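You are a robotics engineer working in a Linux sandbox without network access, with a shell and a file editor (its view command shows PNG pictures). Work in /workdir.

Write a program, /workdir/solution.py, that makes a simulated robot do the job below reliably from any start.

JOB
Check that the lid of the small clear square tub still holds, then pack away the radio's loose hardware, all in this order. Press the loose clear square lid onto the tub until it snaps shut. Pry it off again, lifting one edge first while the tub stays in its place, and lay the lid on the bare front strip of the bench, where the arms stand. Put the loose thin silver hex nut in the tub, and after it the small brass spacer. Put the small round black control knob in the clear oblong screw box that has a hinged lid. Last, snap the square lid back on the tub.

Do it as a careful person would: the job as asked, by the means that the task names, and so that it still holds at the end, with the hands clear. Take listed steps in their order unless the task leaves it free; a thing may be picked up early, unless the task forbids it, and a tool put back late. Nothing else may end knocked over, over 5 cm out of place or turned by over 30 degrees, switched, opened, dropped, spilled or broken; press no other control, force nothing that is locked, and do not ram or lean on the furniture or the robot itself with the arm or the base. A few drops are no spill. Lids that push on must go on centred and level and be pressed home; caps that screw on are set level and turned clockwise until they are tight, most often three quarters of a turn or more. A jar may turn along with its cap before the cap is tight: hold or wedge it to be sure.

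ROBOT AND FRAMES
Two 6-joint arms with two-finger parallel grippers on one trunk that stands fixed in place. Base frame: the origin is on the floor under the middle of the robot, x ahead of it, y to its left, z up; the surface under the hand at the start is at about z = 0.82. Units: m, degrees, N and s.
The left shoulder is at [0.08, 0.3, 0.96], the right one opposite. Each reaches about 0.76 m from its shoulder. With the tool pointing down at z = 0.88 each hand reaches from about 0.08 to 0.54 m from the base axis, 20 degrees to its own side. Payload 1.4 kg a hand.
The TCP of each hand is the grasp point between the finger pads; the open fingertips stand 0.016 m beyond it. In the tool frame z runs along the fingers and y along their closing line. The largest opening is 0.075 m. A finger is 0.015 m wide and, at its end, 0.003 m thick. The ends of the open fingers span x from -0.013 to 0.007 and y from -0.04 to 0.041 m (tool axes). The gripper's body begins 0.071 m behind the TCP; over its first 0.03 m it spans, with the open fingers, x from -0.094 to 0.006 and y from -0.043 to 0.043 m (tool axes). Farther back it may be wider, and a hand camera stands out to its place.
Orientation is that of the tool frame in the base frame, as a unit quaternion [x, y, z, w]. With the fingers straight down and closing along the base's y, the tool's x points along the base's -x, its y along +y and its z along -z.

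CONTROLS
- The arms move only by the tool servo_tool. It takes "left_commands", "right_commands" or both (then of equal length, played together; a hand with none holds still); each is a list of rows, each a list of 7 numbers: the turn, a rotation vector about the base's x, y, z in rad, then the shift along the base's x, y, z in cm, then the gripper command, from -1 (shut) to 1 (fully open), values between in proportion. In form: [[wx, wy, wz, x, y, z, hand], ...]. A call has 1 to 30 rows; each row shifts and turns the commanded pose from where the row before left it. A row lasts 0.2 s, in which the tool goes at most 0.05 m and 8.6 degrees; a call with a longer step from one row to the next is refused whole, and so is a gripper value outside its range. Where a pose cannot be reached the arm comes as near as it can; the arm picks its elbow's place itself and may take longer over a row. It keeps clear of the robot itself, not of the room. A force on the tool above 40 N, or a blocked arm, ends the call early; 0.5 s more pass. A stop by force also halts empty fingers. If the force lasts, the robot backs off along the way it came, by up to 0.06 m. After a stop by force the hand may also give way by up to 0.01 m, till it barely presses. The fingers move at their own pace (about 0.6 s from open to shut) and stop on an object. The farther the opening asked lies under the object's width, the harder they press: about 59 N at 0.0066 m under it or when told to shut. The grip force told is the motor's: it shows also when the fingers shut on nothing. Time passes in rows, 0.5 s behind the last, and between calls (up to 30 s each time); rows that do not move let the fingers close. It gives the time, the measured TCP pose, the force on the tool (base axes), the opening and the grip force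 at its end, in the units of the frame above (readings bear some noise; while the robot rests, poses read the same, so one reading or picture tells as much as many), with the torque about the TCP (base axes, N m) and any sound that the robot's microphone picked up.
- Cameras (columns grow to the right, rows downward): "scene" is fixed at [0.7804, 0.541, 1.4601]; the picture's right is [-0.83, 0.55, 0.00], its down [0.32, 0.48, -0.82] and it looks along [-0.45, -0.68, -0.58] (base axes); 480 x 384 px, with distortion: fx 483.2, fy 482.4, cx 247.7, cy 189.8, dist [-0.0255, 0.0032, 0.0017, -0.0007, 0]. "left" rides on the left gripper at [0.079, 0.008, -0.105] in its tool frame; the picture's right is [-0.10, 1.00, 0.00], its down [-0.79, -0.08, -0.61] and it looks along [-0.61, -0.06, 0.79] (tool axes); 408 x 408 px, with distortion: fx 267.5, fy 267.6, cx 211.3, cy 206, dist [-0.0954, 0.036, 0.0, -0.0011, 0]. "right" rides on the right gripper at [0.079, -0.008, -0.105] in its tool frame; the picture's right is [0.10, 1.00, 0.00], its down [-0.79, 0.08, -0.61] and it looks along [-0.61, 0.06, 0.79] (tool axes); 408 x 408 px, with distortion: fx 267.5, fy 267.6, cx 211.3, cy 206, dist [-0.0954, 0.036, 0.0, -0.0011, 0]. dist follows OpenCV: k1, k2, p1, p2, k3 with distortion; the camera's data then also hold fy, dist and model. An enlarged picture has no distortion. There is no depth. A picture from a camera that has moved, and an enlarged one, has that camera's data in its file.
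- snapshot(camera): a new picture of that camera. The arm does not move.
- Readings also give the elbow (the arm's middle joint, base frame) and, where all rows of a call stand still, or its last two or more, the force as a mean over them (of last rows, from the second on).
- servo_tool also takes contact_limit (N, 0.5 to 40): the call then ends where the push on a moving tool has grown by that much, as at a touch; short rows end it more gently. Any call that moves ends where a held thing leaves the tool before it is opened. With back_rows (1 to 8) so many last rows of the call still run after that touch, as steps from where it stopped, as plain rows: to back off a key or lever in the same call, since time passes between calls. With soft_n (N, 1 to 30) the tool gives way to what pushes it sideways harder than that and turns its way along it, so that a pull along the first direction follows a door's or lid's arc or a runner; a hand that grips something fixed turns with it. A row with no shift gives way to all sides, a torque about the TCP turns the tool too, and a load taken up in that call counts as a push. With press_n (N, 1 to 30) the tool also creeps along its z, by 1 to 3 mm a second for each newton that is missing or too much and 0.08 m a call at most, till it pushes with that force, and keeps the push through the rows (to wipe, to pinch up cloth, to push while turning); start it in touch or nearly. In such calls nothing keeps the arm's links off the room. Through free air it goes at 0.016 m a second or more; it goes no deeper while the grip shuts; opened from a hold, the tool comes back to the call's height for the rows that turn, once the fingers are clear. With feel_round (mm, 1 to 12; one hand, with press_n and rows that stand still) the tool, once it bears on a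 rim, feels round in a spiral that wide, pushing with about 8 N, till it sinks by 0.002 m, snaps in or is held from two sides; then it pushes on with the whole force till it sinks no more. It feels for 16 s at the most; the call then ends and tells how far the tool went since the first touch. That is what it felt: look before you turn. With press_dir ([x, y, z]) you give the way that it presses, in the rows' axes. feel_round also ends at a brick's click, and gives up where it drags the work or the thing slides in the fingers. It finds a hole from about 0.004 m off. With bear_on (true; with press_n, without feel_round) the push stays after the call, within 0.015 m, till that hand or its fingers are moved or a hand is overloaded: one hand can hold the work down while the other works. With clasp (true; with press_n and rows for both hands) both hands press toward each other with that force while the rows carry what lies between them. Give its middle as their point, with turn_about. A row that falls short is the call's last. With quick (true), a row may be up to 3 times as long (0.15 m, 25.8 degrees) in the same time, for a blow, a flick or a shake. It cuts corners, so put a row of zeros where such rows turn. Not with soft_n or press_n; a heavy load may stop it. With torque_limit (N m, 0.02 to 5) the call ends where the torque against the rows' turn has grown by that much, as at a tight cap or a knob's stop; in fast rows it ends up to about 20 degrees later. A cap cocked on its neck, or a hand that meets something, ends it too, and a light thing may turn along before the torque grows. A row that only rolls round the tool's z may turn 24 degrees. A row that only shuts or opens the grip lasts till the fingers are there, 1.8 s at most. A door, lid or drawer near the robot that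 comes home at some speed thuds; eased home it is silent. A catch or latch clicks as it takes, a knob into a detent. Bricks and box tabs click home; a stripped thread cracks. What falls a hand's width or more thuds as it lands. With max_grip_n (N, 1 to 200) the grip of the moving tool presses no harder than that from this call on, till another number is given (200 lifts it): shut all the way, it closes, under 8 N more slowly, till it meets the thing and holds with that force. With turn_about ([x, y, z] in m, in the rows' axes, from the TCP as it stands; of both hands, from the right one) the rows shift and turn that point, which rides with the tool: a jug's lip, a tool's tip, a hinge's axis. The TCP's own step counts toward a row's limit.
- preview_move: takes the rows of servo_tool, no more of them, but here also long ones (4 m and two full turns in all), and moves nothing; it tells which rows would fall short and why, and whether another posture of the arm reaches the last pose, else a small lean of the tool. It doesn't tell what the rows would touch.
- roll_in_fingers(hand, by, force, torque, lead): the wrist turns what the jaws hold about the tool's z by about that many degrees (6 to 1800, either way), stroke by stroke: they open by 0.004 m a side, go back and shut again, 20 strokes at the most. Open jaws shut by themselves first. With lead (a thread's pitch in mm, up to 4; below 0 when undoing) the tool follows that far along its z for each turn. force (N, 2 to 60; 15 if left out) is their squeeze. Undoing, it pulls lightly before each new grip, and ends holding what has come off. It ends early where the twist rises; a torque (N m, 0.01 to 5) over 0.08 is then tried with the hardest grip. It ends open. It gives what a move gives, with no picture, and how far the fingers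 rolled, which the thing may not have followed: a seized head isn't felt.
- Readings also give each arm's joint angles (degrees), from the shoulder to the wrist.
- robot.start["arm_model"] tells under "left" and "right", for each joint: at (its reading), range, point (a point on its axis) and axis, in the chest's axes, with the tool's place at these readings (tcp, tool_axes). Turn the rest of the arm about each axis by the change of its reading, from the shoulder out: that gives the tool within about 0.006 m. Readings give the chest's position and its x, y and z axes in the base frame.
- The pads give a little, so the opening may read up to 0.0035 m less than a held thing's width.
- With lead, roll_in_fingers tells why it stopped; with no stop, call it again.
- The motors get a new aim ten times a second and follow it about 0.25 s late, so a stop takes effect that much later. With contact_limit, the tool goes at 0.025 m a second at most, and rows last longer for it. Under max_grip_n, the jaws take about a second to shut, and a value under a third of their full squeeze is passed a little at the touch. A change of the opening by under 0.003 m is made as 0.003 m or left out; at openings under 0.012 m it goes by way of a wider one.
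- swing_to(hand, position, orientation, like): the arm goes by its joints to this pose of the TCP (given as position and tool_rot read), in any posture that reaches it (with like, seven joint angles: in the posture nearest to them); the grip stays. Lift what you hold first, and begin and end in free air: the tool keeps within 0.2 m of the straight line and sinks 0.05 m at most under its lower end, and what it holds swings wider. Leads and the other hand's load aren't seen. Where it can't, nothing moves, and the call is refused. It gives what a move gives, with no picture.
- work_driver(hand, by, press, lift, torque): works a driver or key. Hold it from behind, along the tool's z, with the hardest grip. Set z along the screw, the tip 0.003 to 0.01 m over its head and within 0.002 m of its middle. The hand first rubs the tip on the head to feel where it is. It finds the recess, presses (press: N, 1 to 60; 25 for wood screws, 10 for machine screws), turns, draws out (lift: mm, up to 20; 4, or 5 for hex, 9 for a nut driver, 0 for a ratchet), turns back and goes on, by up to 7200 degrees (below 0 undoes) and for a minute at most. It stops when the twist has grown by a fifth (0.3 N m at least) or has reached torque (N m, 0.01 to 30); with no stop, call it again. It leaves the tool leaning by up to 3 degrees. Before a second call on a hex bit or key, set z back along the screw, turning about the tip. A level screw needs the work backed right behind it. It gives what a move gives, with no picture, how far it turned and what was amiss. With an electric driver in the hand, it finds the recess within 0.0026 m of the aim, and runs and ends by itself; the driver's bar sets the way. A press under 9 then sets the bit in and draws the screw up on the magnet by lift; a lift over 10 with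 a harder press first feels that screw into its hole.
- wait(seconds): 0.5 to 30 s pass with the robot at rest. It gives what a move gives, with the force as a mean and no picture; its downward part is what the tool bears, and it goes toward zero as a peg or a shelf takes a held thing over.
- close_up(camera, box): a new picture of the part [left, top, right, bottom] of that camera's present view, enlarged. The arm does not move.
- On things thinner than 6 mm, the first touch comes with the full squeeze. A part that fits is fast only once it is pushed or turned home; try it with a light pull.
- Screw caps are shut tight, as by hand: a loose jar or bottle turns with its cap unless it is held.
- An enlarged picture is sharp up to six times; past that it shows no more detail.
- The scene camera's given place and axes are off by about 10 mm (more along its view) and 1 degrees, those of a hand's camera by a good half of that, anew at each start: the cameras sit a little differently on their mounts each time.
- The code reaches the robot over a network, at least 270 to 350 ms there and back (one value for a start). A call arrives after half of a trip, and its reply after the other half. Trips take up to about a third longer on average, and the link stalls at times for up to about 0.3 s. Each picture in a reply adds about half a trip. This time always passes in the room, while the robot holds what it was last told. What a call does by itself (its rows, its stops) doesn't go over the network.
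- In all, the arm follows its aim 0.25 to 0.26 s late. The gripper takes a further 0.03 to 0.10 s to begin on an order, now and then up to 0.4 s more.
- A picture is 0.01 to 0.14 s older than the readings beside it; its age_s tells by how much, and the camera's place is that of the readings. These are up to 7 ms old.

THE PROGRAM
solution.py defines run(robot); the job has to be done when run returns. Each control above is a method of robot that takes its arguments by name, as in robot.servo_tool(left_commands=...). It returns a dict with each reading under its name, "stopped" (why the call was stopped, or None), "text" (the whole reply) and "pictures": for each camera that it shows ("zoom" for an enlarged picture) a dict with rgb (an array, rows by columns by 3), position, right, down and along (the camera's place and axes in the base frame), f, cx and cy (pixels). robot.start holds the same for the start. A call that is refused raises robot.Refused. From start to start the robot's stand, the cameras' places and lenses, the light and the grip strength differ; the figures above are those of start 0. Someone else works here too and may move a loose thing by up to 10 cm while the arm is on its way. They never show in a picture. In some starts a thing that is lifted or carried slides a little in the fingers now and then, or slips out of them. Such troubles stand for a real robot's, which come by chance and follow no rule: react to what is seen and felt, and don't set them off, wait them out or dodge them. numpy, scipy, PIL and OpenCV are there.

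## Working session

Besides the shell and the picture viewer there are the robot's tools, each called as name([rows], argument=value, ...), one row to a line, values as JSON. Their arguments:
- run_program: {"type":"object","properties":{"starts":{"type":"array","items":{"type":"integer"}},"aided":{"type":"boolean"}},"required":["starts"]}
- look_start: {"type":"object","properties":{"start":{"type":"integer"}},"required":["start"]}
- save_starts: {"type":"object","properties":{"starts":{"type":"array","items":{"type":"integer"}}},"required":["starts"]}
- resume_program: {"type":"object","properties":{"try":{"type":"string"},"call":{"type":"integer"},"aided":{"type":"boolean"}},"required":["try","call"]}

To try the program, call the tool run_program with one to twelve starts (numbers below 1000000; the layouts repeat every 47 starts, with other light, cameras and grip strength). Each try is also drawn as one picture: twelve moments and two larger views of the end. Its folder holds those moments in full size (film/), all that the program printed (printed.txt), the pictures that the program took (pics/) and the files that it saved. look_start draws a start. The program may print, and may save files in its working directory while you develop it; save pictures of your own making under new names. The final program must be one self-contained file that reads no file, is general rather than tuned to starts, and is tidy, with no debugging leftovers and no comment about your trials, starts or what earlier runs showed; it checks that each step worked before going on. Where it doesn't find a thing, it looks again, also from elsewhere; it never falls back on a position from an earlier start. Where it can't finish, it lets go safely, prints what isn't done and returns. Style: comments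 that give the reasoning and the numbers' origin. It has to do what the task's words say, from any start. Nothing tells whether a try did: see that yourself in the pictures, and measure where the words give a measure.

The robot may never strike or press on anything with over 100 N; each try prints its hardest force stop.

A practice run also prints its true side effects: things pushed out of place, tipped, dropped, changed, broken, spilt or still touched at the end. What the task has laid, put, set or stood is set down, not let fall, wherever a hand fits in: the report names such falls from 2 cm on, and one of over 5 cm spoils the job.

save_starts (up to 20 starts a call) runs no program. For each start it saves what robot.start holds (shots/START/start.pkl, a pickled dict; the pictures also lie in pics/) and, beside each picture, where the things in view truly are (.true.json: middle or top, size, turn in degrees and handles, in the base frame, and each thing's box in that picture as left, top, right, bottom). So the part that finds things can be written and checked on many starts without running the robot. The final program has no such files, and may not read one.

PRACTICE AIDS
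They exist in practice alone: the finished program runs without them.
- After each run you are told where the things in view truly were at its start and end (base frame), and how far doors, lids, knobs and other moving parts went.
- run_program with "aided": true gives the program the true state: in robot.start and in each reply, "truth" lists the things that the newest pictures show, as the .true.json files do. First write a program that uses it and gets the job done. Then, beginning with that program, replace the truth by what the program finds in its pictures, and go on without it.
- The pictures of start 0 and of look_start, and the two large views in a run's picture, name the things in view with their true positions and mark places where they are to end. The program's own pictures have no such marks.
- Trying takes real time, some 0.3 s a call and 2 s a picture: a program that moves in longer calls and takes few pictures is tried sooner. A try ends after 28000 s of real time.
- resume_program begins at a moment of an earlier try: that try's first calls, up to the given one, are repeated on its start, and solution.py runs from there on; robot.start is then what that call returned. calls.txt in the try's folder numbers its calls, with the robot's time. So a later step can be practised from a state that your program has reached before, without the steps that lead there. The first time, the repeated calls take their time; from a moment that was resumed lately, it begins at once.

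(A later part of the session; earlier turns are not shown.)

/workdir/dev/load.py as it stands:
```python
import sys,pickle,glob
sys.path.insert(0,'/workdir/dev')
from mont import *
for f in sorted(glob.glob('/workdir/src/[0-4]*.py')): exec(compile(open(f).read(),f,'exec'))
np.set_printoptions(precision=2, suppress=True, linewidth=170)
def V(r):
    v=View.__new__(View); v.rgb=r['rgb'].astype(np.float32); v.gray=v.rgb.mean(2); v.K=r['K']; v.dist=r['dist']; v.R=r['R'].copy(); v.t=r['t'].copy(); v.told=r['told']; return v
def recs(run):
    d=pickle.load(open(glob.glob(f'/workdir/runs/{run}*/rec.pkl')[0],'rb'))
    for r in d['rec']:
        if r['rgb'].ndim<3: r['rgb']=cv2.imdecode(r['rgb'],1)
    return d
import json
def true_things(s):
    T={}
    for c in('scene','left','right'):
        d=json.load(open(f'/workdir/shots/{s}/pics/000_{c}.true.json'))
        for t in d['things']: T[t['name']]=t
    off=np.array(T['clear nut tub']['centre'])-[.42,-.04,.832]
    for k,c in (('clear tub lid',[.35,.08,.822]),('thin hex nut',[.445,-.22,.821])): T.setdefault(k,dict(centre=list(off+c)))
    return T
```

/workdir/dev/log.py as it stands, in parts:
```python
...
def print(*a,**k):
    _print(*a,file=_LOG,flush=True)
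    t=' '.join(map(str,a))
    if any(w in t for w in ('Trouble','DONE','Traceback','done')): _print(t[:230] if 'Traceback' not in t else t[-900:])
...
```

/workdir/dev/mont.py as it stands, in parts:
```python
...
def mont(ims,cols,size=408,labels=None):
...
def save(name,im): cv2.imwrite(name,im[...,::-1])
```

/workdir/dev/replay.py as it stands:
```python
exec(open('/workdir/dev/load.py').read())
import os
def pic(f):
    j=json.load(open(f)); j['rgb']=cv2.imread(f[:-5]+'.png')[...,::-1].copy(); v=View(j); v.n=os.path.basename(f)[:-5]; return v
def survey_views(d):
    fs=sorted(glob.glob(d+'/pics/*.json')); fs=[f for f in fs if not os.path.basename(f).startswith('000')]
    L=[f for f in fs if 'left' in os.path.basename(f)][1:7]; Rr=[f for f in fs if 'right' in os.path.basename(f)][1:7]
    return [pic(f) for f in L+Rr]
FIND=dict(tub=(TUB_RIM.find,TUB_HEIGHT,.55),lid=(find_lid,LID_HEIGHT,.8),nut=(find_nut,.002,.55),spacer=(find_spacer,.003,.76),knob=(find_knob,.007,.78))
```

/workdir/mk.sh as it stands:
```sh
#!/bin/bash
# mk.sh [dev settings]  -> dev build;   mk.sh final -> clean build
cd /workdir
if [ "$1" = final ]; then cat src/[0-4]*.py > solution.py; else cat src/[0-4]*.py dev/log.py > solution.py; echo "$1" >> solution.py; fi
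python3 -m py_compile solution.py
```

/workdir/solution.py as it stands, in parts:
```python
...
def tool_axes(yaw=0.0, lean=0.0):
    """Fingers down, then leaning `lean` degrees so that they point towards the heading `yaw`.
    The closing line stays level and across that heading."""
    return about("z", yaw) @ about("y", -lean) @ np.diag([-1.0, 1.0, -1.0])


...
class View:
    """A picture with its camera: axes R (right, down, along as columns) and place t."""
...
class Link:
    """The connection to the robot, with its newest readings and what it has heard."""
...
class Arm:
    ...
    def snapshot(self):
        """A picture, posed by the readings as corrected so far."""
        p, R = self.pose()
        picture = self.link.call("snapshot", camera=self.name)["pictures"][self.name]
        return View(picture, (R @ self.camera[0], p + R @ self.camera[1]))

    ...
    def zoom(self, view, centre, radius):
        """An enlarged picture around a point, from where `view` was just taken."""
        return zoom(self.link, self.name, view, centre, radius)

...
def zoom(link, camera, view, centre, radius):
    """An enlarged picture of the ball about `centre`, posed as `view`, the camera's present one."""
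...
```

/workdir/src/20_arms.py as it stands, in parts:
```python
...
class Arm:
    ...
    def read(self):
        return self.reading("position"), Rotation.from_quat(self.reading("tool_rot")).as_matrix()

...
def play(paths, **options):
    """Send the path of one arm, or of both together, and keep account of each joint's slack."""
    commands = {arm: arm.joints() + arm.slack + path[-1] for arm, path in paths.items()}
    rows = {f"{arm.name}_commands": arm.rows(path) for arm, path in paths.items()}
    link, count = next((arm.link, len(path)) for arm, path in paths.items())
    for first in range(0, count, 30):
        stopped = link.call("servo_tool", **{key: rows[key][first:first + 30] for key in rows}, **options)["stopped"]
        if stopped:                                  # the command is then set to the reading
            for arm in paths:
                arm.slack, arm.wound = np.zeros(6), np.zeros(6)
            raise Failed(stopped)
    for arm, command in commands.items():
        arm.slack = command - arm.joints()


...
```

View /workdir/runs/044_start577215/film.png

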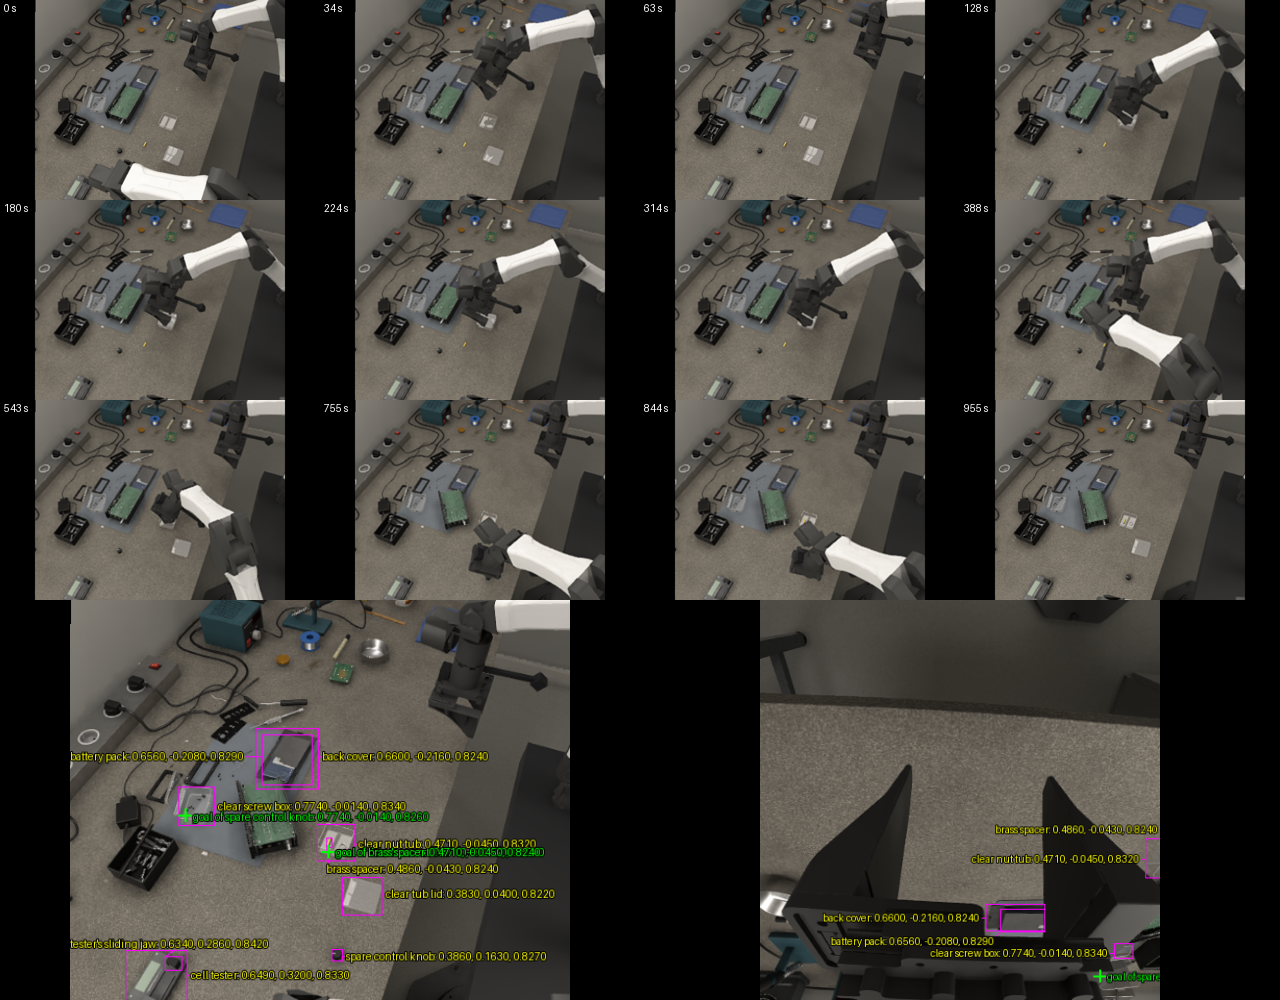

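```bash
cd /workdir && cp -r src /tmp/src_044 && cp solution.py /tmp/solution_044.py && ls runs/044_start577215/pics | grep png | tr '\n' ' ' | sed 's/.png//g' | cut -c1-2400; ./mk.sh "MOVES=0"
```

```text
000_left 000_right 000_scene 003_left 004_zoom 005_left 008_left 010_left 013_left 015_left 018_left 023_right 024_zoom 025_right 027_right 030_right 032_right 034_right 037_right 042_right 043_zoom 046_scene 047_zoom 048_zoom 050_zoom 051_zoom 055_right 057_zoom 069_right 070_zoom 073_right 074_zoom 076_right 077_zoom 107_right 108_zoom 110_right 111_zoom 129_right 130_zoom 133_right 134_zoom 158_right 167_right 168_zoom 178_right 179_zoom 181_right 182_zoom 184_right 185_zoom 223_right 224_zoom 226_right 227_zoom 229_right 231_zoom 260_right 261_zoom 264_left 265_zoom 267_left 270_right 271_zoom 273_right 302_left 306_zoom 308_zoom 312_right 313_zoom 322_right 323_zoom 332_right 333_zoom 334_right 335_zoom 340_left 341_zoom 353_left 354_zoom 364_left 365_zoom 366_left 367_zoom 370_left 371_zoom 390_zoom 393_zoom 408_left 417_left 418_zoom 426_zoom 428_zoom 443_left 452_left 453_zoom 462_zoom 464_zoom 478_left 486_left 487_zoom 498_zoom 500_zoom 514_left 
```

run_program(starts=[577215], aided=true)

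```text
start 577215: the program ran to its end; ended at 433 s after 233 calls; force stops 0; side effects: none; picture: runs/045_start577215/film.png
truly, at the start (base frame, m): clear nut tub middle [0.47, -0.04, 0.832], turned -90.0 degrees; brass spacer middle [0.515, 0.08, 0.823], turned -90.0 degrees; spare control knob middle [0.59, 0.14, 0.827], turned -90.0 degrees; clear screw box middle [0.773, -0.014, 0.834], turned -72.0 degrees; clear tub lid middle [0.4, 0.08, 0.822], turned -90.0 degrees; tester's sliding jaw middle [0.634, 0.286, 0.842], slid to -0.0 (shut 0.0, open 0.006); cell tester middle [0.649, 0.32, 0.833], turned -90.0 degrees; battery pack middle [0.655, -0.207, 0.829], turned -89.0 degrees; back cover middle [0.66, -0.216, 0.824], turned -89.0 degrees; precision screwdriver middle [0.735, -0.316, 0.825], turned -131.0 degrees; small hex driver middle [0.743, -0.372, 0.826], turned -154.0 degrees; green filter board middle [0.65, -0.53, 0.826], turned -82.0 degrees; open radio middle [0.66, -0.044, 0.845], turned -90.0 degrees; silicone work mat middle [0.718, -0.108, 0.822], turned -87.0 degrees; steel dish middle [0.6, -0.635, 0.834], turned -90.0 degrees; bayonet coax adapter middle [0.785, 0.165, 0.828], turned -71.0 degrees
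truly, at the end (base frame, m): clear nut tub middle [0.48, -0.061, 0.832], turned -86.0 degrees; thin hex nut middle [0.495, -0.22, 0.821], turned -90.0 degrees; brass spacer middle [0.515, 0.08, 0.823], turned -90.0 degrees; spare control knob middle [0.59, 0.14, 0.827], turned -90.0 degrees; clear screw box middle [0.773, -0.014, 0.834], turned -72.0 degrees; clear tub lid middle [0.379, 0.042, 0.822], turned -175.0 degrees; tester's sliding jaw middle [0.634, 0.286, 0.842], slid to -0.0 (shut 0.0, open 0.006); cell tester middle [0.649, 0.32, 0.833], turned -90.0 degrees; battery pack middle [0.655, -0.207, 0.829], turned -89.0 degrees; back cover middle [0.66, -0.216, 0.824], turned -89.0 degrees; green filter board middle [0.65, -0.53, 0.826], turned -82.0 degrees; steel dish middle [0.6, -0.635, 0.834], turned -90.0 degrees
truly, parts that move: tester's sliding jaw slides from 0 (shut) to 6 (open) mm: -0 at the start, -0 to -0 on the way, -0 at the end; clear screw box lid turns from 0 (shut) to 175 (open) degrees: 95 at the start, 95 to 95 on the way, 95 at the end
Trouble while trying to pry the lid off and lay it on the front strip: the lid does not lie on the front strip.
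Trouble while trying to pry the lid off and lay it on the front strip: the fingers have not caught the lid.
Trouble while trying to pry the lid off and lay it on the front strip: the fingers have not caught the lid.
Trouble while trying to pry the lid off and lay it on the front strip: the fingers have not caught the lid.
#233 433s NOT DONE real 715
```

```bash
cd /workdir && cat > /tmp/t.py <<'EOF'
exec(open('/workdir/dev/replay.py').read())
d='/workdir/runs/044_start577215/pics/'
vs=[pic(d+n+'.json') for n in '047_zoom 048_zoom 050_zoom 051_zoom 371_zoom 390_zoom 393_zoom 426_zoom 428_zoom 462_zoom'.split()]
save('/workdir/m0.png',mont([np.clip(v.rgb*1.3,0,255).astype(np.uint8) for v in vs],4,400,[v.n for v in vs])); print(vs[0].t)
EOF
python3 /tmp/t.py; sed -n 333,400p runs/044_start577215/calls.txt | sed 's/servo_tool/s/' | tr '\n' ';'
```

```text
[0.28 0.42 1.66]
333 576.5 s s;334 577.8 s s;335 579.9 s s;336 581.0 s s;337 582.1 s s;338 583.2 s s;339 584.2 s s;340 585.4 s s;341 586.4 s s;342 587.5 s s;343 588.5 s s;344 589.6 s s;345 591.5 s s;346 599.3 s s;347 602.4 s s;348 602.7 s close_up;349 610.6 s s;350 611.0 s close_up;351 620.2 s s;352 627.1 s s;353 632.6 s s;354 635.5 s s;355 636.9 s s;356 638.4 s s;357 639.9 s s;358 641.2 s s;359 643.1 s s;360 644.3 s s;361 649.2 s s;362 650.5 s s;363 652.0 s s;364 652.3 s snapshot;365 654.5 s s;366 656.0 s s;367 657.7 s s;368 660.7 s s;369 662.2 s s;370 674.4 s s;371 677.3 s s;372 677.7 s snapshot;373 678.6 s close_up;374 682.3 s s;375 683.6 s s;376 684.8 s s;377 686.7 s s;378 688.8 s s;379 695.9 s s;380 700.3 s s;381 700.7 s close_up;382 707.8 s s;383 708.2 s close_up;384 716.6 s s;385 723.4 s s;386 729.2 s s;387 732.1 s s;388 733.6 s s;389 735.5 s s;390 737.0 s s;391 738.3 s s;392 740.1 s s;393 741.5 s s;394 746.6 s s;395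 748.1 s s;396 749.6 s s;397 749.9 s snapshot;398 752.1 s s;399 753.6 s s;400 755.3 s s;
```

View /workdir/m0.png

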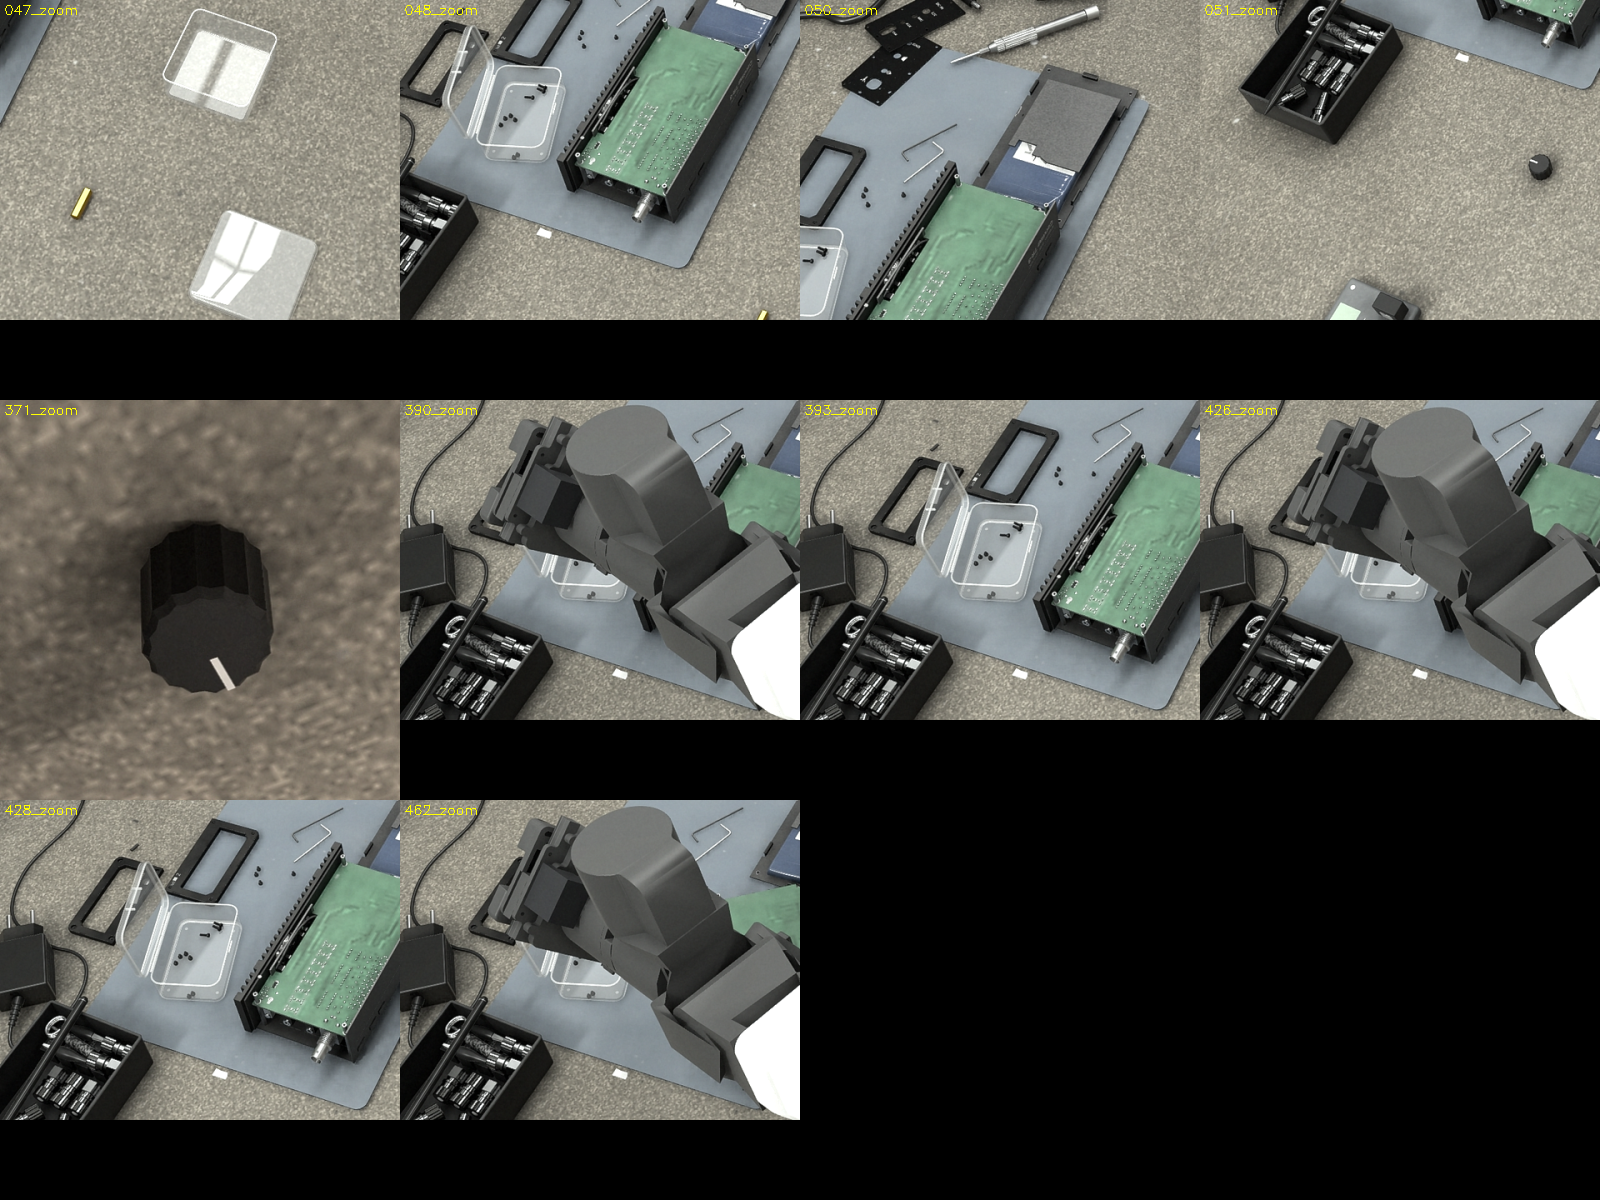

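```bash
cd /workdir && cut -c1-190 runs/045_start577215/log.txt | grep -v -E " push | move " | head -90
```

```text
#0 0s === STEP 0 look over the bench real 0
   #33 55s at r [ 478.6 -109.   950.3] h0 l22 tip113.2 miss [-1.4  1.   0.4] [-0.1  0.2  0.5]
   rescale 0.9978 12
   #38 60s see tub ok 0.90 [474.5 -41.  844. ] y1.4 rise0.2 [true [470. -40. 832.] y-90.0 t0 z[0.82, 0.844]]
   #38 60s see lid ok 0.97 [401.6  77.6 824.5] y1.3 rise-0.9 [true [400.  80. 822.] y-90.0 t0 z[0.82, 0.824]]
   #38 60s see nut ok 0.97 [ 503.8 -220.   822. ] y2.1 rise0.0 [true [ 495. -220.  821.] y-90.0 t0 z[0.82, 0.822]]
   #38 60s see spacer ok 0.90 [517.1  79.7 823. ] y93.0 rise0.0 [true [515.  80. 823.] y-90.0 t0 z[0.82, 0.826]]
   #38 60s see knob ok 0.88 [590.1 141.2 827. ] y0.0 rise0.0 [true [590. 140. 827.] y-90.0 t0 z[0.82, 0.834]]
   #41 60s see screw box ok 0.88 [778.  -8. 846.] y109.8 rise-0.8 [true [773. -14. 834.] y-72.0 t0 z[0.821, 0.846]]
   front 0.29846896009869806
#41 60s === STEP 1 snap the lid on the tub real 136
   #41 60s grip plan lid right (90, 25, 0.063)
   #43 95s at r [400.9  90.1 882.4] h92 l25 tip45.3 miss [-0.4  1.2  0.4] [0.1 0.  0.2]
   #45 95s see lid ok 1.00 [402.   77.3 824.5] y1.0 rise-0.7 [true [400.  80. 822.] y-90.0 t0 z[0.82, 0.824]]
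   #49 101s at r [402.2  74.8 863.9] h91 l25 tip26.8 miss [0.2 1.2 2.8] [ 0.2 -0.1  0.1]
   #50 103s settle r True [ 0.7 -1.  -0.4] [ 0.1 -0.2  0.1]
   #52 107s grip 0 gap 62.1 r [401.   73.3 836.1] h91 l25 tip-1.0 F [-0.9 -0.9  4.4]
   #54 112s at r [485.  -41.5 883.7] h2 l25 tip46.7 miss [-0.5 -0.7 -1.4] [-0.2  0.3  0.3]
   #56 112s see tub ok 0.75 [474.5 -40.8 844. ] y1.3 rise-0.1 [true [470. -40. 832.] y-90.0 t0 z[0.82, 0.844]]
   #59 115s lid in hand moved [-0.3 -0.2  0.3] [ 1.  -0.   0.8] est [477.1 -42.9 856.6] [true [474. -42. 858.] y179.0 t0 z[0.856, 0.861]]
   #61 122s settle r True [-0.4  0.1  0.8] [ 0.1 -0.3 -0.2]
   #69 131s settle r True [0.4 0.1 0.9] [ 0.2 -0.4 -0.1]
   #71 134s HEARD snap
   #75 137s release lid est [474.  -41.3 843. ] [true [470. -39. 843.] y-178.0 t0 z[0.84, 0.845]]
   #79 142s see shut tub ok 0.92 [474.2 -40.5 845.2] y2.7 rise-0.6 [true [470. -39. 843.] y-178.0 t0 z[0.841, 0.845]]
#79 142s === STEP 2 pry the lid off and lay it on the front strip real 239
   #81 152s at l [475.9 -10.  911.3] h-87 l25 tip74.3 miss [ 3.3 -2.6  2.2] [-0.  -0.5 -0.1]
   #83 152s see shut tub ok 0.92 [474.7 -39.7 845.2] y2.8 rise-0.2 [true [470. -39. 843.] y-178.0 t0 z[0.841, 0.845]]
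   #88 161s see shut tub ok 1.00 [474.6 -40.8 845.2] y2.7 rise-0.2 [true [470. -39. 843.] y-178.0 t0 z[0.841, 0.845]]
   #93 170s settle l True [ 0.6 -0.6 -0.4] [-0.2 -0.2 -0.1]
   #97 176s settle r True [ 0.6  0.3 -0.2] [ 0.1 -0.1 -0.1]
   #98 177s grip 0 gap 62.1 l [472.7 -12.1 852.6] h-87 l45 tip17.0 F [-3.6  1.9  0.5]
   #99 183s grip 0 gap 63.8 r [473.3 -63.1 844.7] h93 l47 tip9.6 F [-1.4 -0.2  1.4]
   #107 196s HEARD pop
   #107 196s swing 18
   #116 214s at l [379.   69.5 851. ] h-84 l45 tip15.5 miss [-1.   1.1 -0.5] [0.2 0.  0.1]
   #119 217s release lid est [382.5  40.3 826.4] [true [379.  42. 825.] y-175.0 t1 z[0.822, 0.828]]
   #121 221s FIND lid
   #122 221s see lid NO 0.38 [479.  -52.4 824.5] y2.5 rise-2.3 [true [379.  42. 822.] y-175.0 t0 z[0.82, 0.824]]
   #124 226s see lid ok 0.94 [479.  -52.3 824.5] y2.5 rise-1.0 [true [379.  42. 822.] y-175.0 t0 z[0.82, 0.824]]
Trouble while trying to pry the lid off and lay it on the front strip: the lid does not lie on the front strip.
   #126 230s grip plan lid right (90, 35, 0.063)
   #128 236s at r [478.3 -42.6 881.6] h93 l30 tip44.8 miss [-0.2 -0.8 -0.2] [-0.1  0.5  0.1]
   #130 236s see lid NO 0.00 [477.3 -61.5 871.7] y-40.6 rise0.0 [true [379.  42. 822.] y-175.0 t0 z[0.82, 0.824]]
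   #130 236s see lid NO 0.53 [383.5  37.6 824.5] y5.9 rise1.1 [true [379.  42. 822.] y-175.0 t0 z[0.82, 0.824]]
   #130 236s FIND lid
   #131 236s see lid NO 0.75 [478.9 -52.2 824.5] y2.3 rise0.5 [true [379.  42. 822.] y-175.0 t0 z[0.82, 0.824]]
   #133 244s see lid ok 1.00 [479.  -52.3 824.5] y2.4 rise-1.8 [true [379.  42. 822.] y-175.0 t0 z[0.82, 0.824]]
   #133 244s grip plan lid right (90, 35, 0.063)
   #135 251s at r [479.4 -40.5 883.3] h92 l30 tip46.4 miss [0.8 1.4 1.5] [-0.  -0.2 -0.3]
   #137 251s see lid NO 0.27 [473.5 -65.1 880.9] y13.4 rise0.0 [true [379.  42. 822.] y-175.0 t0 z[0.82, 0.824]]
   #137 251s see lid NO 0.63 [383.   36.8 824.5] y5.5 rise-1.3 [true [379.  42. 822.] y-175.0 t0 z[0.82, 0.824]]
   #137 251s FIND lid
   #138 251s see lid ok 0.80 [478.8 -52.1 824.5] y2.2 rise1.9 [true [379.  42. 822.] y-175.0 t0 z[0.82, 0.824]]
   #138 251s grip plan lid right (90, 35, 0.063)
   #140 258s at r [476.3 -43.8 878.7] h92 l30 tip41.9 miss [-2.2 -2.2 -3.1] [-0.4  0.5  0.1]
   #142 258s see lid NO 0.45 [478.2 -54.9 867. ] y-14.7 rise0.0 [true [379.  42. 822.] y-175.0 t0 z[0.82, 0.824]]
   #142 258s see lid NO 0.58 [383.8  37.3 824.5] y6.1 rise1.1 [true [379.  42. 822.] y-175.0 t0 z[0.82, 0.824]]
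   #142 258s FIND lid
   #143 258s see lid ok 0.89 [478.9 -52.1 824.5] y2.2 rise0.1 [true [379.  42. 822.] y-175.0 t0 z[0.82, 0.824]]
   #143 258s grip plan lid right (90, 35, 0.063)
   #145 266s at r [479.3 -41.4 881.8] h92 l30 tip44.9 miss [ 0.8  0.3 -0.1] [ 0.  -0.1  0.1]
   #148 270s at r [478.9 -57.1 860.7] h92 l35 tip24.1 miss [-0.2  0.9  0.1] [ 0.1 -0.  -0.1]
   #152 275s settle r True [-0.7  0.4 -1.4] [ 0.1 -0.1  0.1]
   #154 278s grip 0 gap 54.3 r [479.  -58.5 835.9] h92 l35 tip-0.6 F [2.3 0.3 4.5]
Trouble while trying to pry the lid off and lay it on the front strip: the fingers have not caught the lid.
   #155 280s grip 66 gap 66.0 r [482.  -56.9 836.3] h92 l36 tip-0.2 F [-0.7 -1.   2.7]
   #159 288s grip plan lid right (90, 35, 0.063)
   #161 294s at r [477.3 -41.3 882.6] h92 l30 tip45.7 miss [-1.2  0.4  0.8] [-0.1  0.2  0.1]
   #163 294s see lid NO 0.36 [483.  -50.3 867.5] y-1.2 rise0.0 [true [379.  42. 822.] y-175.0 t0 z[0.82, 0.824]]
   #163 294s see lid NO 0.63 [384.3  37.9 824.5] y5.9 rise2.6 [true [379.  42. 822.] y-175.0 t0 z[0.82, 0.824]]
   #163 294s FIND lid
   #164 294s see lid ok 0.94 [484.  -51.  824.5] y2.8 rise-0.8 [true [379.  42. 822.] y-175.0 t0 z[0.82, 0.824]]
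   #164 294s grip plan lid right (90, 35, 0.063)
   #166 302s at r [484.1 -40.7 881.8] h93 l30 tip45.0 miss [ 0.5 -0.2 -0. ] [ 0.1 -0.  -0.3]
   #168 302s see lid NO 0.32 [475.7 -58.5 872.4] y3.5 rise0.0 [true [379.  42. 822.] y-175.0 t0 z[0.82, 0.824]]
   #168 302s see lid NO 0.64 [384.4  38.4 824.5] y6.2 rise3.7 [true [379.  42. 822.] y-175.0 t0 z[0.82, 0.824]]
   #168 302s FIND lid
   #169 302s see lid NO 0.78 [483.9 -50.9 824.5] y2.6 rise1.2 [true [379.  42. 822.] y-175.0 t0 z[0.82, 0.824]]
   #171 310s see lid ok 1.00 [484.  -51.1 824.5] y2.8 rise-1.8 [true [379.  42. 822.] y-175.0 t0 z[0.82, 0.824]]
   #171 310s grip plan lid right (90, 35, 0.063)
   #173 317s at r [482.8 -40.7 882.7] h93 l30 tip45.8 miss [-0.7 -0.1  0.8] [-0.5 -0.2 -0.1]
   #175 317s see lid NO 0.00 [473.9 -59.1 869.1] y30.0 rise0.0 [true [379.  42. 822.] y-175.0 t0 z[0.82, 0.824]]
   #175 317s see lid NO 0.58 [384.3  38.1 824.5] y6.7 rise3.6 [true [379.  42. 822.] y-175.0 t0 z[0.82, 0.824]]
   #175 317s FIND lid
   #176 317s see lid NO 0.77 [484.  -50.9 824.5] y2.7 rise0.4 [true [379.  42. 822.] y-175.0 t0 z[0.82, 0.824]]
   #178 326s see lid ok 1.00 [484.  -51.1 824.5] y2.8 rise-1.9 [true [379.  42. 822.] y-175.0 t0 z[0.82, 0.824]]
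   #178 326s grip plan lid right (90, 35, 0.063)
   #180 333s at r [483.7 -40.6 882.8] h93 l30 tip46.0 miss [ 0.2 -0.   1. ] [-0.1 -0.2  0.1]
   #183 337s at r [484.6 -56.7 863.5] h93 l35 tip27.0 miss [0.3 0.3 3. ] [ 0.1 -0.   0.1]
```

```bash
cd /workdir && ./mk.sh "SKIP=(1,2,3,4,6); MOVES=1; PEEK=False"
```

```text
(no output)
```

run_program(starts=[577215], aided=true)

```text
start 577215: the program ran to its end; ended at 359 s after 174 calls; force stops 0; side effects: none; picture: runs/046_start577215/film.png
truly, at the start (base frame, m): clear nut tub middle [0.47, -0.04, 0.832], turned -90.0 degrees; brass spacer middle [0.515, 0.08, 0.823], turned -90.0 degrees; spare control knob middle [0.59, 0.14, 0.827], turned -90.0 degrees; clear screw box middle [0.773, -0.014, 0.834], turned -72.0 degrees; clear tub lid middle [0.4, 0.08, 0.822], turned -90.0 degrees; tester's sliding jaw middle [0.634, 0.286, 0.842], slid to -0.0 (shut 0.0, open 0.006); cell tester middle [0.649, 0.32, 0.833], turned -90.0 degrees; battery pack middle [0.655, -0.207, 0.829], turned -89.0 degrees; back cover middle [0.66, -0.216, 0.824], turned -89.0 degrees; precision screwdriver middle [0.735, -0.316, 0.825], turned -131.0 degrees; small hex driver middle [0.743, -0.372, 0.826], turned -154.0 degrees; green filter board middle [0.65, -0.53, 0.826], turned -82.0 degrees; open radio middle [0.66, -0.044, 0.845], turned -90.0 degrees; silicone work mat middle [0.718, -0.108, 0.822], turned -87.0 degrees; steel dish middle [0.6, -0.635, 0.834], turned -90.0 degrees; bayonet coax adapter middle [0.785, 0.165, 0.828], turned -71.0 degrees
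truly, at the end (base frame, m): clear nut tub middle [0.47, -0.04, 0.832], turned -90.0 degrees; brass spacer middle [0.515, 0.08, 0.823], turned -90.0 degrees; spare control knob middle [0.768, 0.012, 0.831], turned -38.0 degrees; clear screw box middle [0.773, -0.013, 0.834], turned -72.0 degrees; clear tub lid middle [0.4, 0.08, 0.822], turned -90.0 degrees; black AA cell middle [0.605, 0.41, 0.829], turned 2.0 degrees; purple AA cell middle [0.605, 0.43, 0.829], turned 0.0 degrees; orange AA cell middle [0.605, 0.45, 0.829], turned -2.0 degrees; blue cell tray middle [0.605, 0.46, 0.827], turned -90.0 degrees; red AA cell middle [0.605, 0.47, 0.829], turned 2.0 degrees; blue AA cell middle [0.605, 0.49, 0.829], turned 0.0 degrees; green AA cell middle [0.605, 0.51, 0.829], turned -2.0 degrees; tester's sliding jaw middle [0.634, 0.286, 0.842], slid to -0.0 (shut 0.0, open 0.006); cell tester middle [0.649, 0.32, 0.833], turned -90.0 degrees; battery pack middle [0.655, -0.207, 0.829], turned -89.0 degrees; back cover middle [0.66, -0.216, 0.824], turned -89.0 degrees
truly, parts that move: tester's sliding jaw slides from 0 (shut) to 6 (open) mm: -0 at the start, -0 to -0 on the way, -0 at the end; clear screw box lid turns from 0 (shut) to 175 (open) degrees: 95 at the start, 95 to 95 on the way, 95 at the end; scale's tare key slides from 0 (shut) to 2 (open) mm: -0 at the start, -0 to -0 on the way, -0 at the end
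#174 359s ALL DONE real 749
```

```bash
cd /workdir && f=$(ls -d runs/04*_start577215 | tail -1); awk '/STEP 5/{p=1} p' $f/log.txt | cut -c1-210 | head -48
```

```text
#41 61s === STEP 5 put the knob in the screw box real 199
   #41 61s drop plan left [ 2.  0. 13.] ('fall 37', array([759.1,  11.6, 866.5]), array([21.1, 77.8, 30.1,  2.9, 91.6, 39.2]))
   #41 61s drop plan right [ 2.  0. 13.] ('fall 56', array([762. ,  -8.5, 890.3]), array([ 22.8,  78.7,  30. ,  -0.7, 102.9,  36.4]))
   #41 61s grip plan knob left (340, 25, 0.017)
   #43 112s move l 1 [ 302.4 -223.7  -68.6] miss [1.3 0.4 1.9] F [ 1.2 -0.6 -0.6]
   #43 112s at l [601.9 137.8 884. ] h-21 l25 tip46.9 miss [1.3 0.4 1.9] [-0.4 -0.3 -0.5]
   #45 112s see knob ok 0.84 [590.3 141.1 827. ] y0.0 rise0.0 [true [590. 140. 827.] y-90.0 t0 z[0.82, 0.834]]
   #46 114s grip 31 gap 30.6 l [603.4 138.3 882.3] h-20 l26 tip45.3 F [ 2.8 -1.2  1.1]
   #48 117s move l 2 [-16.6   4.1 -10.2] miss [0.5 1.2 0.4] F [ 7.2 -2.4  0.2]
   #49 118s move l 1 [ -0.4  -1.3 -11.4] miss [-0.5 -0.3 -1.4] F [ 3.9 -1.7  1.6]
   #49 118s at l [586.4 142.1 859.7] h-20 l25 tip22.6 miss [-0.5 -0.3 -1.4] [-0.1 -0.2 -0.1]
   #50 120s move l 1 [  0.5   0.3 -18.6] miss [ 1.1 -0.9  4.5] F [ 4.4 -1.5  1.5]
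   #51 121s settle l True [-0.5  0.6  0.2] [-0.1 -0.   0. ]
   #52 123s grip 0 gap 16.6 l [585.8 142.6 839.5] h-20 l25 tip2.4 F [-2.2  0.1  0.7]
   #52 123s drop plan left [ 0.9 -0.  13.3] ('fall 37', array([759. ,  11.8, 865.9]), array([21.2, 77.7, 30. ,  3.7, 91.1, 39.7]))
   #53 131s move l 1 [-0.4  0.1 35. ] miss [ 1.  -0.6  1.3] F [ 2.2 -0.7 -2.3]
   #54 134s move l 1 [ 151.3 -122.1  107.2] miss [0.3 0.5 5.1] F [-4.   1.5 -0.2]
   #54 134s at l [738.1  20.5 988.1] h-10 l77 tip159.9 miss [0.3 0.5 5.1] [-0.  -0.4  0.5]
   #54 134s FIND screw box
   #55 134s see screw box NO 0.09 [912.3  57.9 846. ] y128.9 rise6.4 [true [773. -14. 834.] y-72.0 t0 z[0.821, 0.846]]
   #56 142s move l 1 [-438.1  339.5  -38.1] miss [ 1.  -1.5  1.1] F [ 6.8 -0.4  1.3]
   #57 142s see screw box ok 0.91 [777.8  -7.3 846. ] y109.8 rise-1.7 [true [773. -14. 834.] y-72.0 t0 z[0.821, 0.846]]
   #60 163s move l 3 [ 447.9 -342.4    8.4] miss [-0.2 -1.3  3.4] F [-17.2   7.7  -1.4]
   #61 166s move l 1 [  1.4   0.9 -66.2] miss [2.2 0.5 9.6] F [ 3.3 -0.5  1.4]
   #64 170s sink [ 1.3 -1.8  0.9] [-0.5 -0.  -0.1] q [21.3 78.9 27.5  4.7 90.8 40.1] slack [-0.1 -0.2  2.1 -1.1 -0.   0.2]
   #65 172s grip 27 gap 26.7 l [749.4  15.6 871. ] h-3 l68 tip40.5 F [ 1.4 -0.6  0.6]
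   #66 176s move l 1 [  0.4  -0.1 113.3] miss [ -0.    2.4 -20. ] F [ 0.2 -0.6 -1.2]
   #67 176s FIND knob
   #68 176s see knob NO 0.72 [808.5 122.7 827. ] y0.0 rise0.0 [true [768.  12. 831.] y-38.0 t13 z[0.823, 0.84]]
   #69 176s see knob NO 0.74 [807.5 121.1 827. ] y0.0 rise0.0 [true [768.  12. 831.] y-38.0 t13 z[0.823, 0.84]]
   #70 176s see knob NO 0.50 [344.9  84.  827. ] y0.0 rise0.0 [true [768.  12. 831.] y-38.0 t13 z[0.823, 0.84]]
   #71 176s see knob NO 0.00 [0. 0. 0.] y0.0 rise0.0 [true [768.  12. 831.] y-38.0 t13 z[0.823, 0.84]]
   #72 176s see knob NO 0.49 [231.9  99.5 827. ] y0.0 rise0.0 [true [768.  12. 831.] y-38.0 t13 z[0.823, 0.84]]
   #73 176s see knob NO 0.46 [651.9  44.4 827. ] y0.0 rise0.0 [true [768.  12. 831.] y-38.0 t13 z[0.823, 0.84]]
   #74 176s see knob NO 0.00 [0. 0. 0.] y0.0 rise0.0 [true [768.  12. 831.] y-38.0 t13 z[0.823, 0.84]]
   #75 176s see knob NO 0.70 [635.8 285.  827. ] y0.0 rise0.0 [true [768.  12. 831.] y-38.0 t13 z[0.823, 0.84]]
   #76 184s move l 1 [-269.8   92.2  -14.3] miss [-2.   2.1  0.5] F [-2.2  2.2 -1.7]
   #76 184s at l [478.  112.1 950.5] h-0 l22 tip113.4 miss [-2.   2.1  0.5] [-0.1 -0.1 -0.1]
   #78 184s see knob NO 0.00 [0. 0. 0.] y0.0 rise0.0 [true [768.  12. 831.] y-38.0 t13 z[0.823, 0.84]]
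   #78 184s see knob NO 0.49 [619.5  22.8 827. ] y0.0 rise0.0 [true [768.  12. 831.] y-38.0 t13 z[0.823, 0.84]]
   #79 190s move l 1 [-178.1  247.3   -0.5] miss [-0.1 -1.4  3.3] F [ 5.8 -0.7  2.8]
   #80 193s move r 1 [167.9 255.4  -0.3] miss [ 0.6 -0.4  0.3] F [-5.4 -2.7 -1. ]
   #80 193s at r [ 480.6 -110.4  950.3] h1 l22 tip113.2 miss [ 0.6 -0.4  0.3] [-0.4  0.3  0.6]
   #82 193s see knob NO 0.26 [765.6  -9.5 827. ] y0.0 rise0.0 [true [768.  12. 831.] y-38.0 t13 z[0.823, 0.84]]
   #82 193s see knob NO 0.51 [ 698.3 -132.2  827. ] y0.0 rise0.0 [true [768.  12. 831.] y-38.0 t13 z[0.823, 0.84]]
   #83 198s move r 1 [-181.3 -248.6   -0.6] miss [4.  1.3 1.2] F [5.4 0.8 1.8]
   #84 201s move l 1 [ 100.6 -258.6   -3.2] miss [0.8 0.5 0.9] F [-2.1  2.3 -0.4]
   #84 201s at l [400.8 100.5 950.9] h-0 l10 tip114.0 miss [0.8 0.5 0.9] [-0.2 -0.4 -0.4]
```

```bash
cd /workdir && cat src/[0-4]*.py > solution.py && cat >> solution.py <<'EOF'

def run(robot):
    s=robot.start
    for k in ('left_position','left_tool_rot','left_joint angles','left_wrist_force','left_finger_gap','stopped'): print(k,s.get(k))
    r=robot.snapshot(camera='scene'); v=View(r['pictures']['scene']); L=Link(robot)
    for t in r.get('truth') or []:
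        if t['name'] in ('open radio','clear screw box','spare control knob'): print(t['name'],t['centre'],t.get('yaw'),t.get('foot_top_z'),t.get('size'))
    zoom(L,'scene',v,np.array([.7,0,.86]),.13); robot.snapshot(camera='left')
    robot.swing_to(hand='right',position=[.45,-.25,.93],orientation=list(map(float,Rotation.from_matrix(tool_axes(50,50)).as_quat())))
    r=robot.snapshot(camera='right'); robot.close_up(camera='right',box=[100,100,320,320])
EOF
```

```text
(no output)
```

resume_program(try="044_start577215", call=391, aided=true)

```text
start 577215: the program ran to its end; ended at 743 s after 6 calls; force stops 0; side effects: radio is still touched; knob is still touched; picture: runs/047_start577215/film.png
truly, at the start (base frame, m): clear nut tub middle [0.47, -0.04, 0.832], turned -90.0 degrees; brass spacer middle [0.515, 0.08, 0.823], turned -90.0 degrees; spare control knob middle [0.59, 0.14, 0.827], turned -90.0 degrees; clear screw box middle [0.773, -0.014, 0.834], turned -72.0 degrees; clear tub lid middle [0.4, 0.08, 0.822], turned -90.0 degrees; tester's sliding jaw middle [0.634, 0.286, 0.842], slid to -0.0 (shut 0.0, open 0.006); cell tester middle [0.649, 0.32, 0.833], turned -90.0 degrees; battery pack middle [0.655, -0.207, 0.829], turned -89.0 degrees; back cover middle [0.66, -0.216, 0.824], turned -89.0 degrees; precision screwdriver middle [0.735, -0.316, 0.825], turned -131.0 degrees; small hex driver middle [0.743, -0.372, 0.826], turned -154.0 degrees; green filter board middle [0.65, -0.53, 0.826], turned -82.0 degrees; open radio middle [0.66, -0.044, 0.845], turned -90.0 degrees; silicone work mat middle [0.718, -0.108, 0.822], turned -87.0 degrees; steel dish middle [0.6, -0.635, 0.834], turned -90.0 degrees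; bayonet coax adapter middle [0.785, 0.165, 0.828], turned -71.0 degrees
truly, at the end (base frame, m): clear nut tub middle [0.471, -0.045, 0.832], turned -88.0 degrees; thin hex nut middle [0.457, -0.044, 0.822], turned -118.0 degrees; brass spacer middle [0.486, -0.043, 0.824], turned -87.0 degrees; spare control knob middle [0.764, 0.005, 0.904], turned -98.0 degrees; clear screw box lid middle [0.809, -0.002, 0.876], turned to 95.1 degrees (shut 0.0, open 175.0); knurled coax adapter middle [0.775, 0.092, 0.843], turned -1.0 degrees; crocodile clip middle [0.81, 0.089, 0.841], turned 179.0 degrees; hexagon coax adapter middle [0.777, 0.108, 0.843], turned -179.0 degrees; relay middle [0.784, 0.099, 0.829], turned -92.0 degrees; open radio middle [0.66, -0.045, 0.845], turned -90.0 degrees; braided jack plug middle [0.816, 0.098, 0.841], turned -11.0 degrees; relay middle [0.8, 0.099, 0.829], turned -90.0 degrees; tinned wire coil middle [0.831, 0.095, 0.846], turned -90.0 degrees; relay middle [0.815, 0.099, 0.829], turned -92.0 degrees; crocodile clip middle [0.814, 0.11, 0.841], turned 1.0 degrees; relay middle [0.831, 0.099, 0.829], turned -91.0 degrees
truly, parts that move: tester's sliding jaw slides from 0 (shut) to 6 (open) mm: -0 at the start, -0 to -0 on the way, -0 at the end; clear screw box lid turns from 0 (shut) to 175 (open) degrees: 95 at the start, 95 to 95.1 on the way, 95.1 at the end
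left_position [0.7487, 0.0048, 0.9118]
left_tool_rot [-0.147, 0.793, -0.308, 0.505]
left_joint angles [21.0, 77.1, 0.0, 27.4, 3.0, 90.1, 41.9]
left_wrist_force [-7.4, 3.3, 9.5]
left_finger_gap 0.0166
stopped None
clear screw box [0.774, -0.014, 0.834] -72.0 [0.821, 0.846] [0.081, 0.057, 0.025]
open radio [0.66, -0.045, 0.845] -89.0 [0.821, 0.869] [0.182, 0.095, 0.047]
```

```bash
cd /workdir && ls runs/047_start577215/pics | grep png | tr '\n' ' '; python3 - <<'EOF'
import cv2,glob,numpy as np
fs=[f for f in sorted(glob.glob('/workdir/runs/047_start577215/pics/*.png'))][-4:]
ims=[cv2.resize(np.clip(cv2.imread(f)*1.4,0,255).astype(np.uint8),None,fx=1,fy=1) for f in fs]
ims=[cv2.resize(i,(int(i.shape[1]*400/i.shape[0]),400)) for i in ims]
cv2.imwrite('/workdir/m0.png',np.hstack(ims))
EOF
```

```text
439_scene.png 440_zoom.png 441_left.png 443_right.png 444_zoom.png 
```

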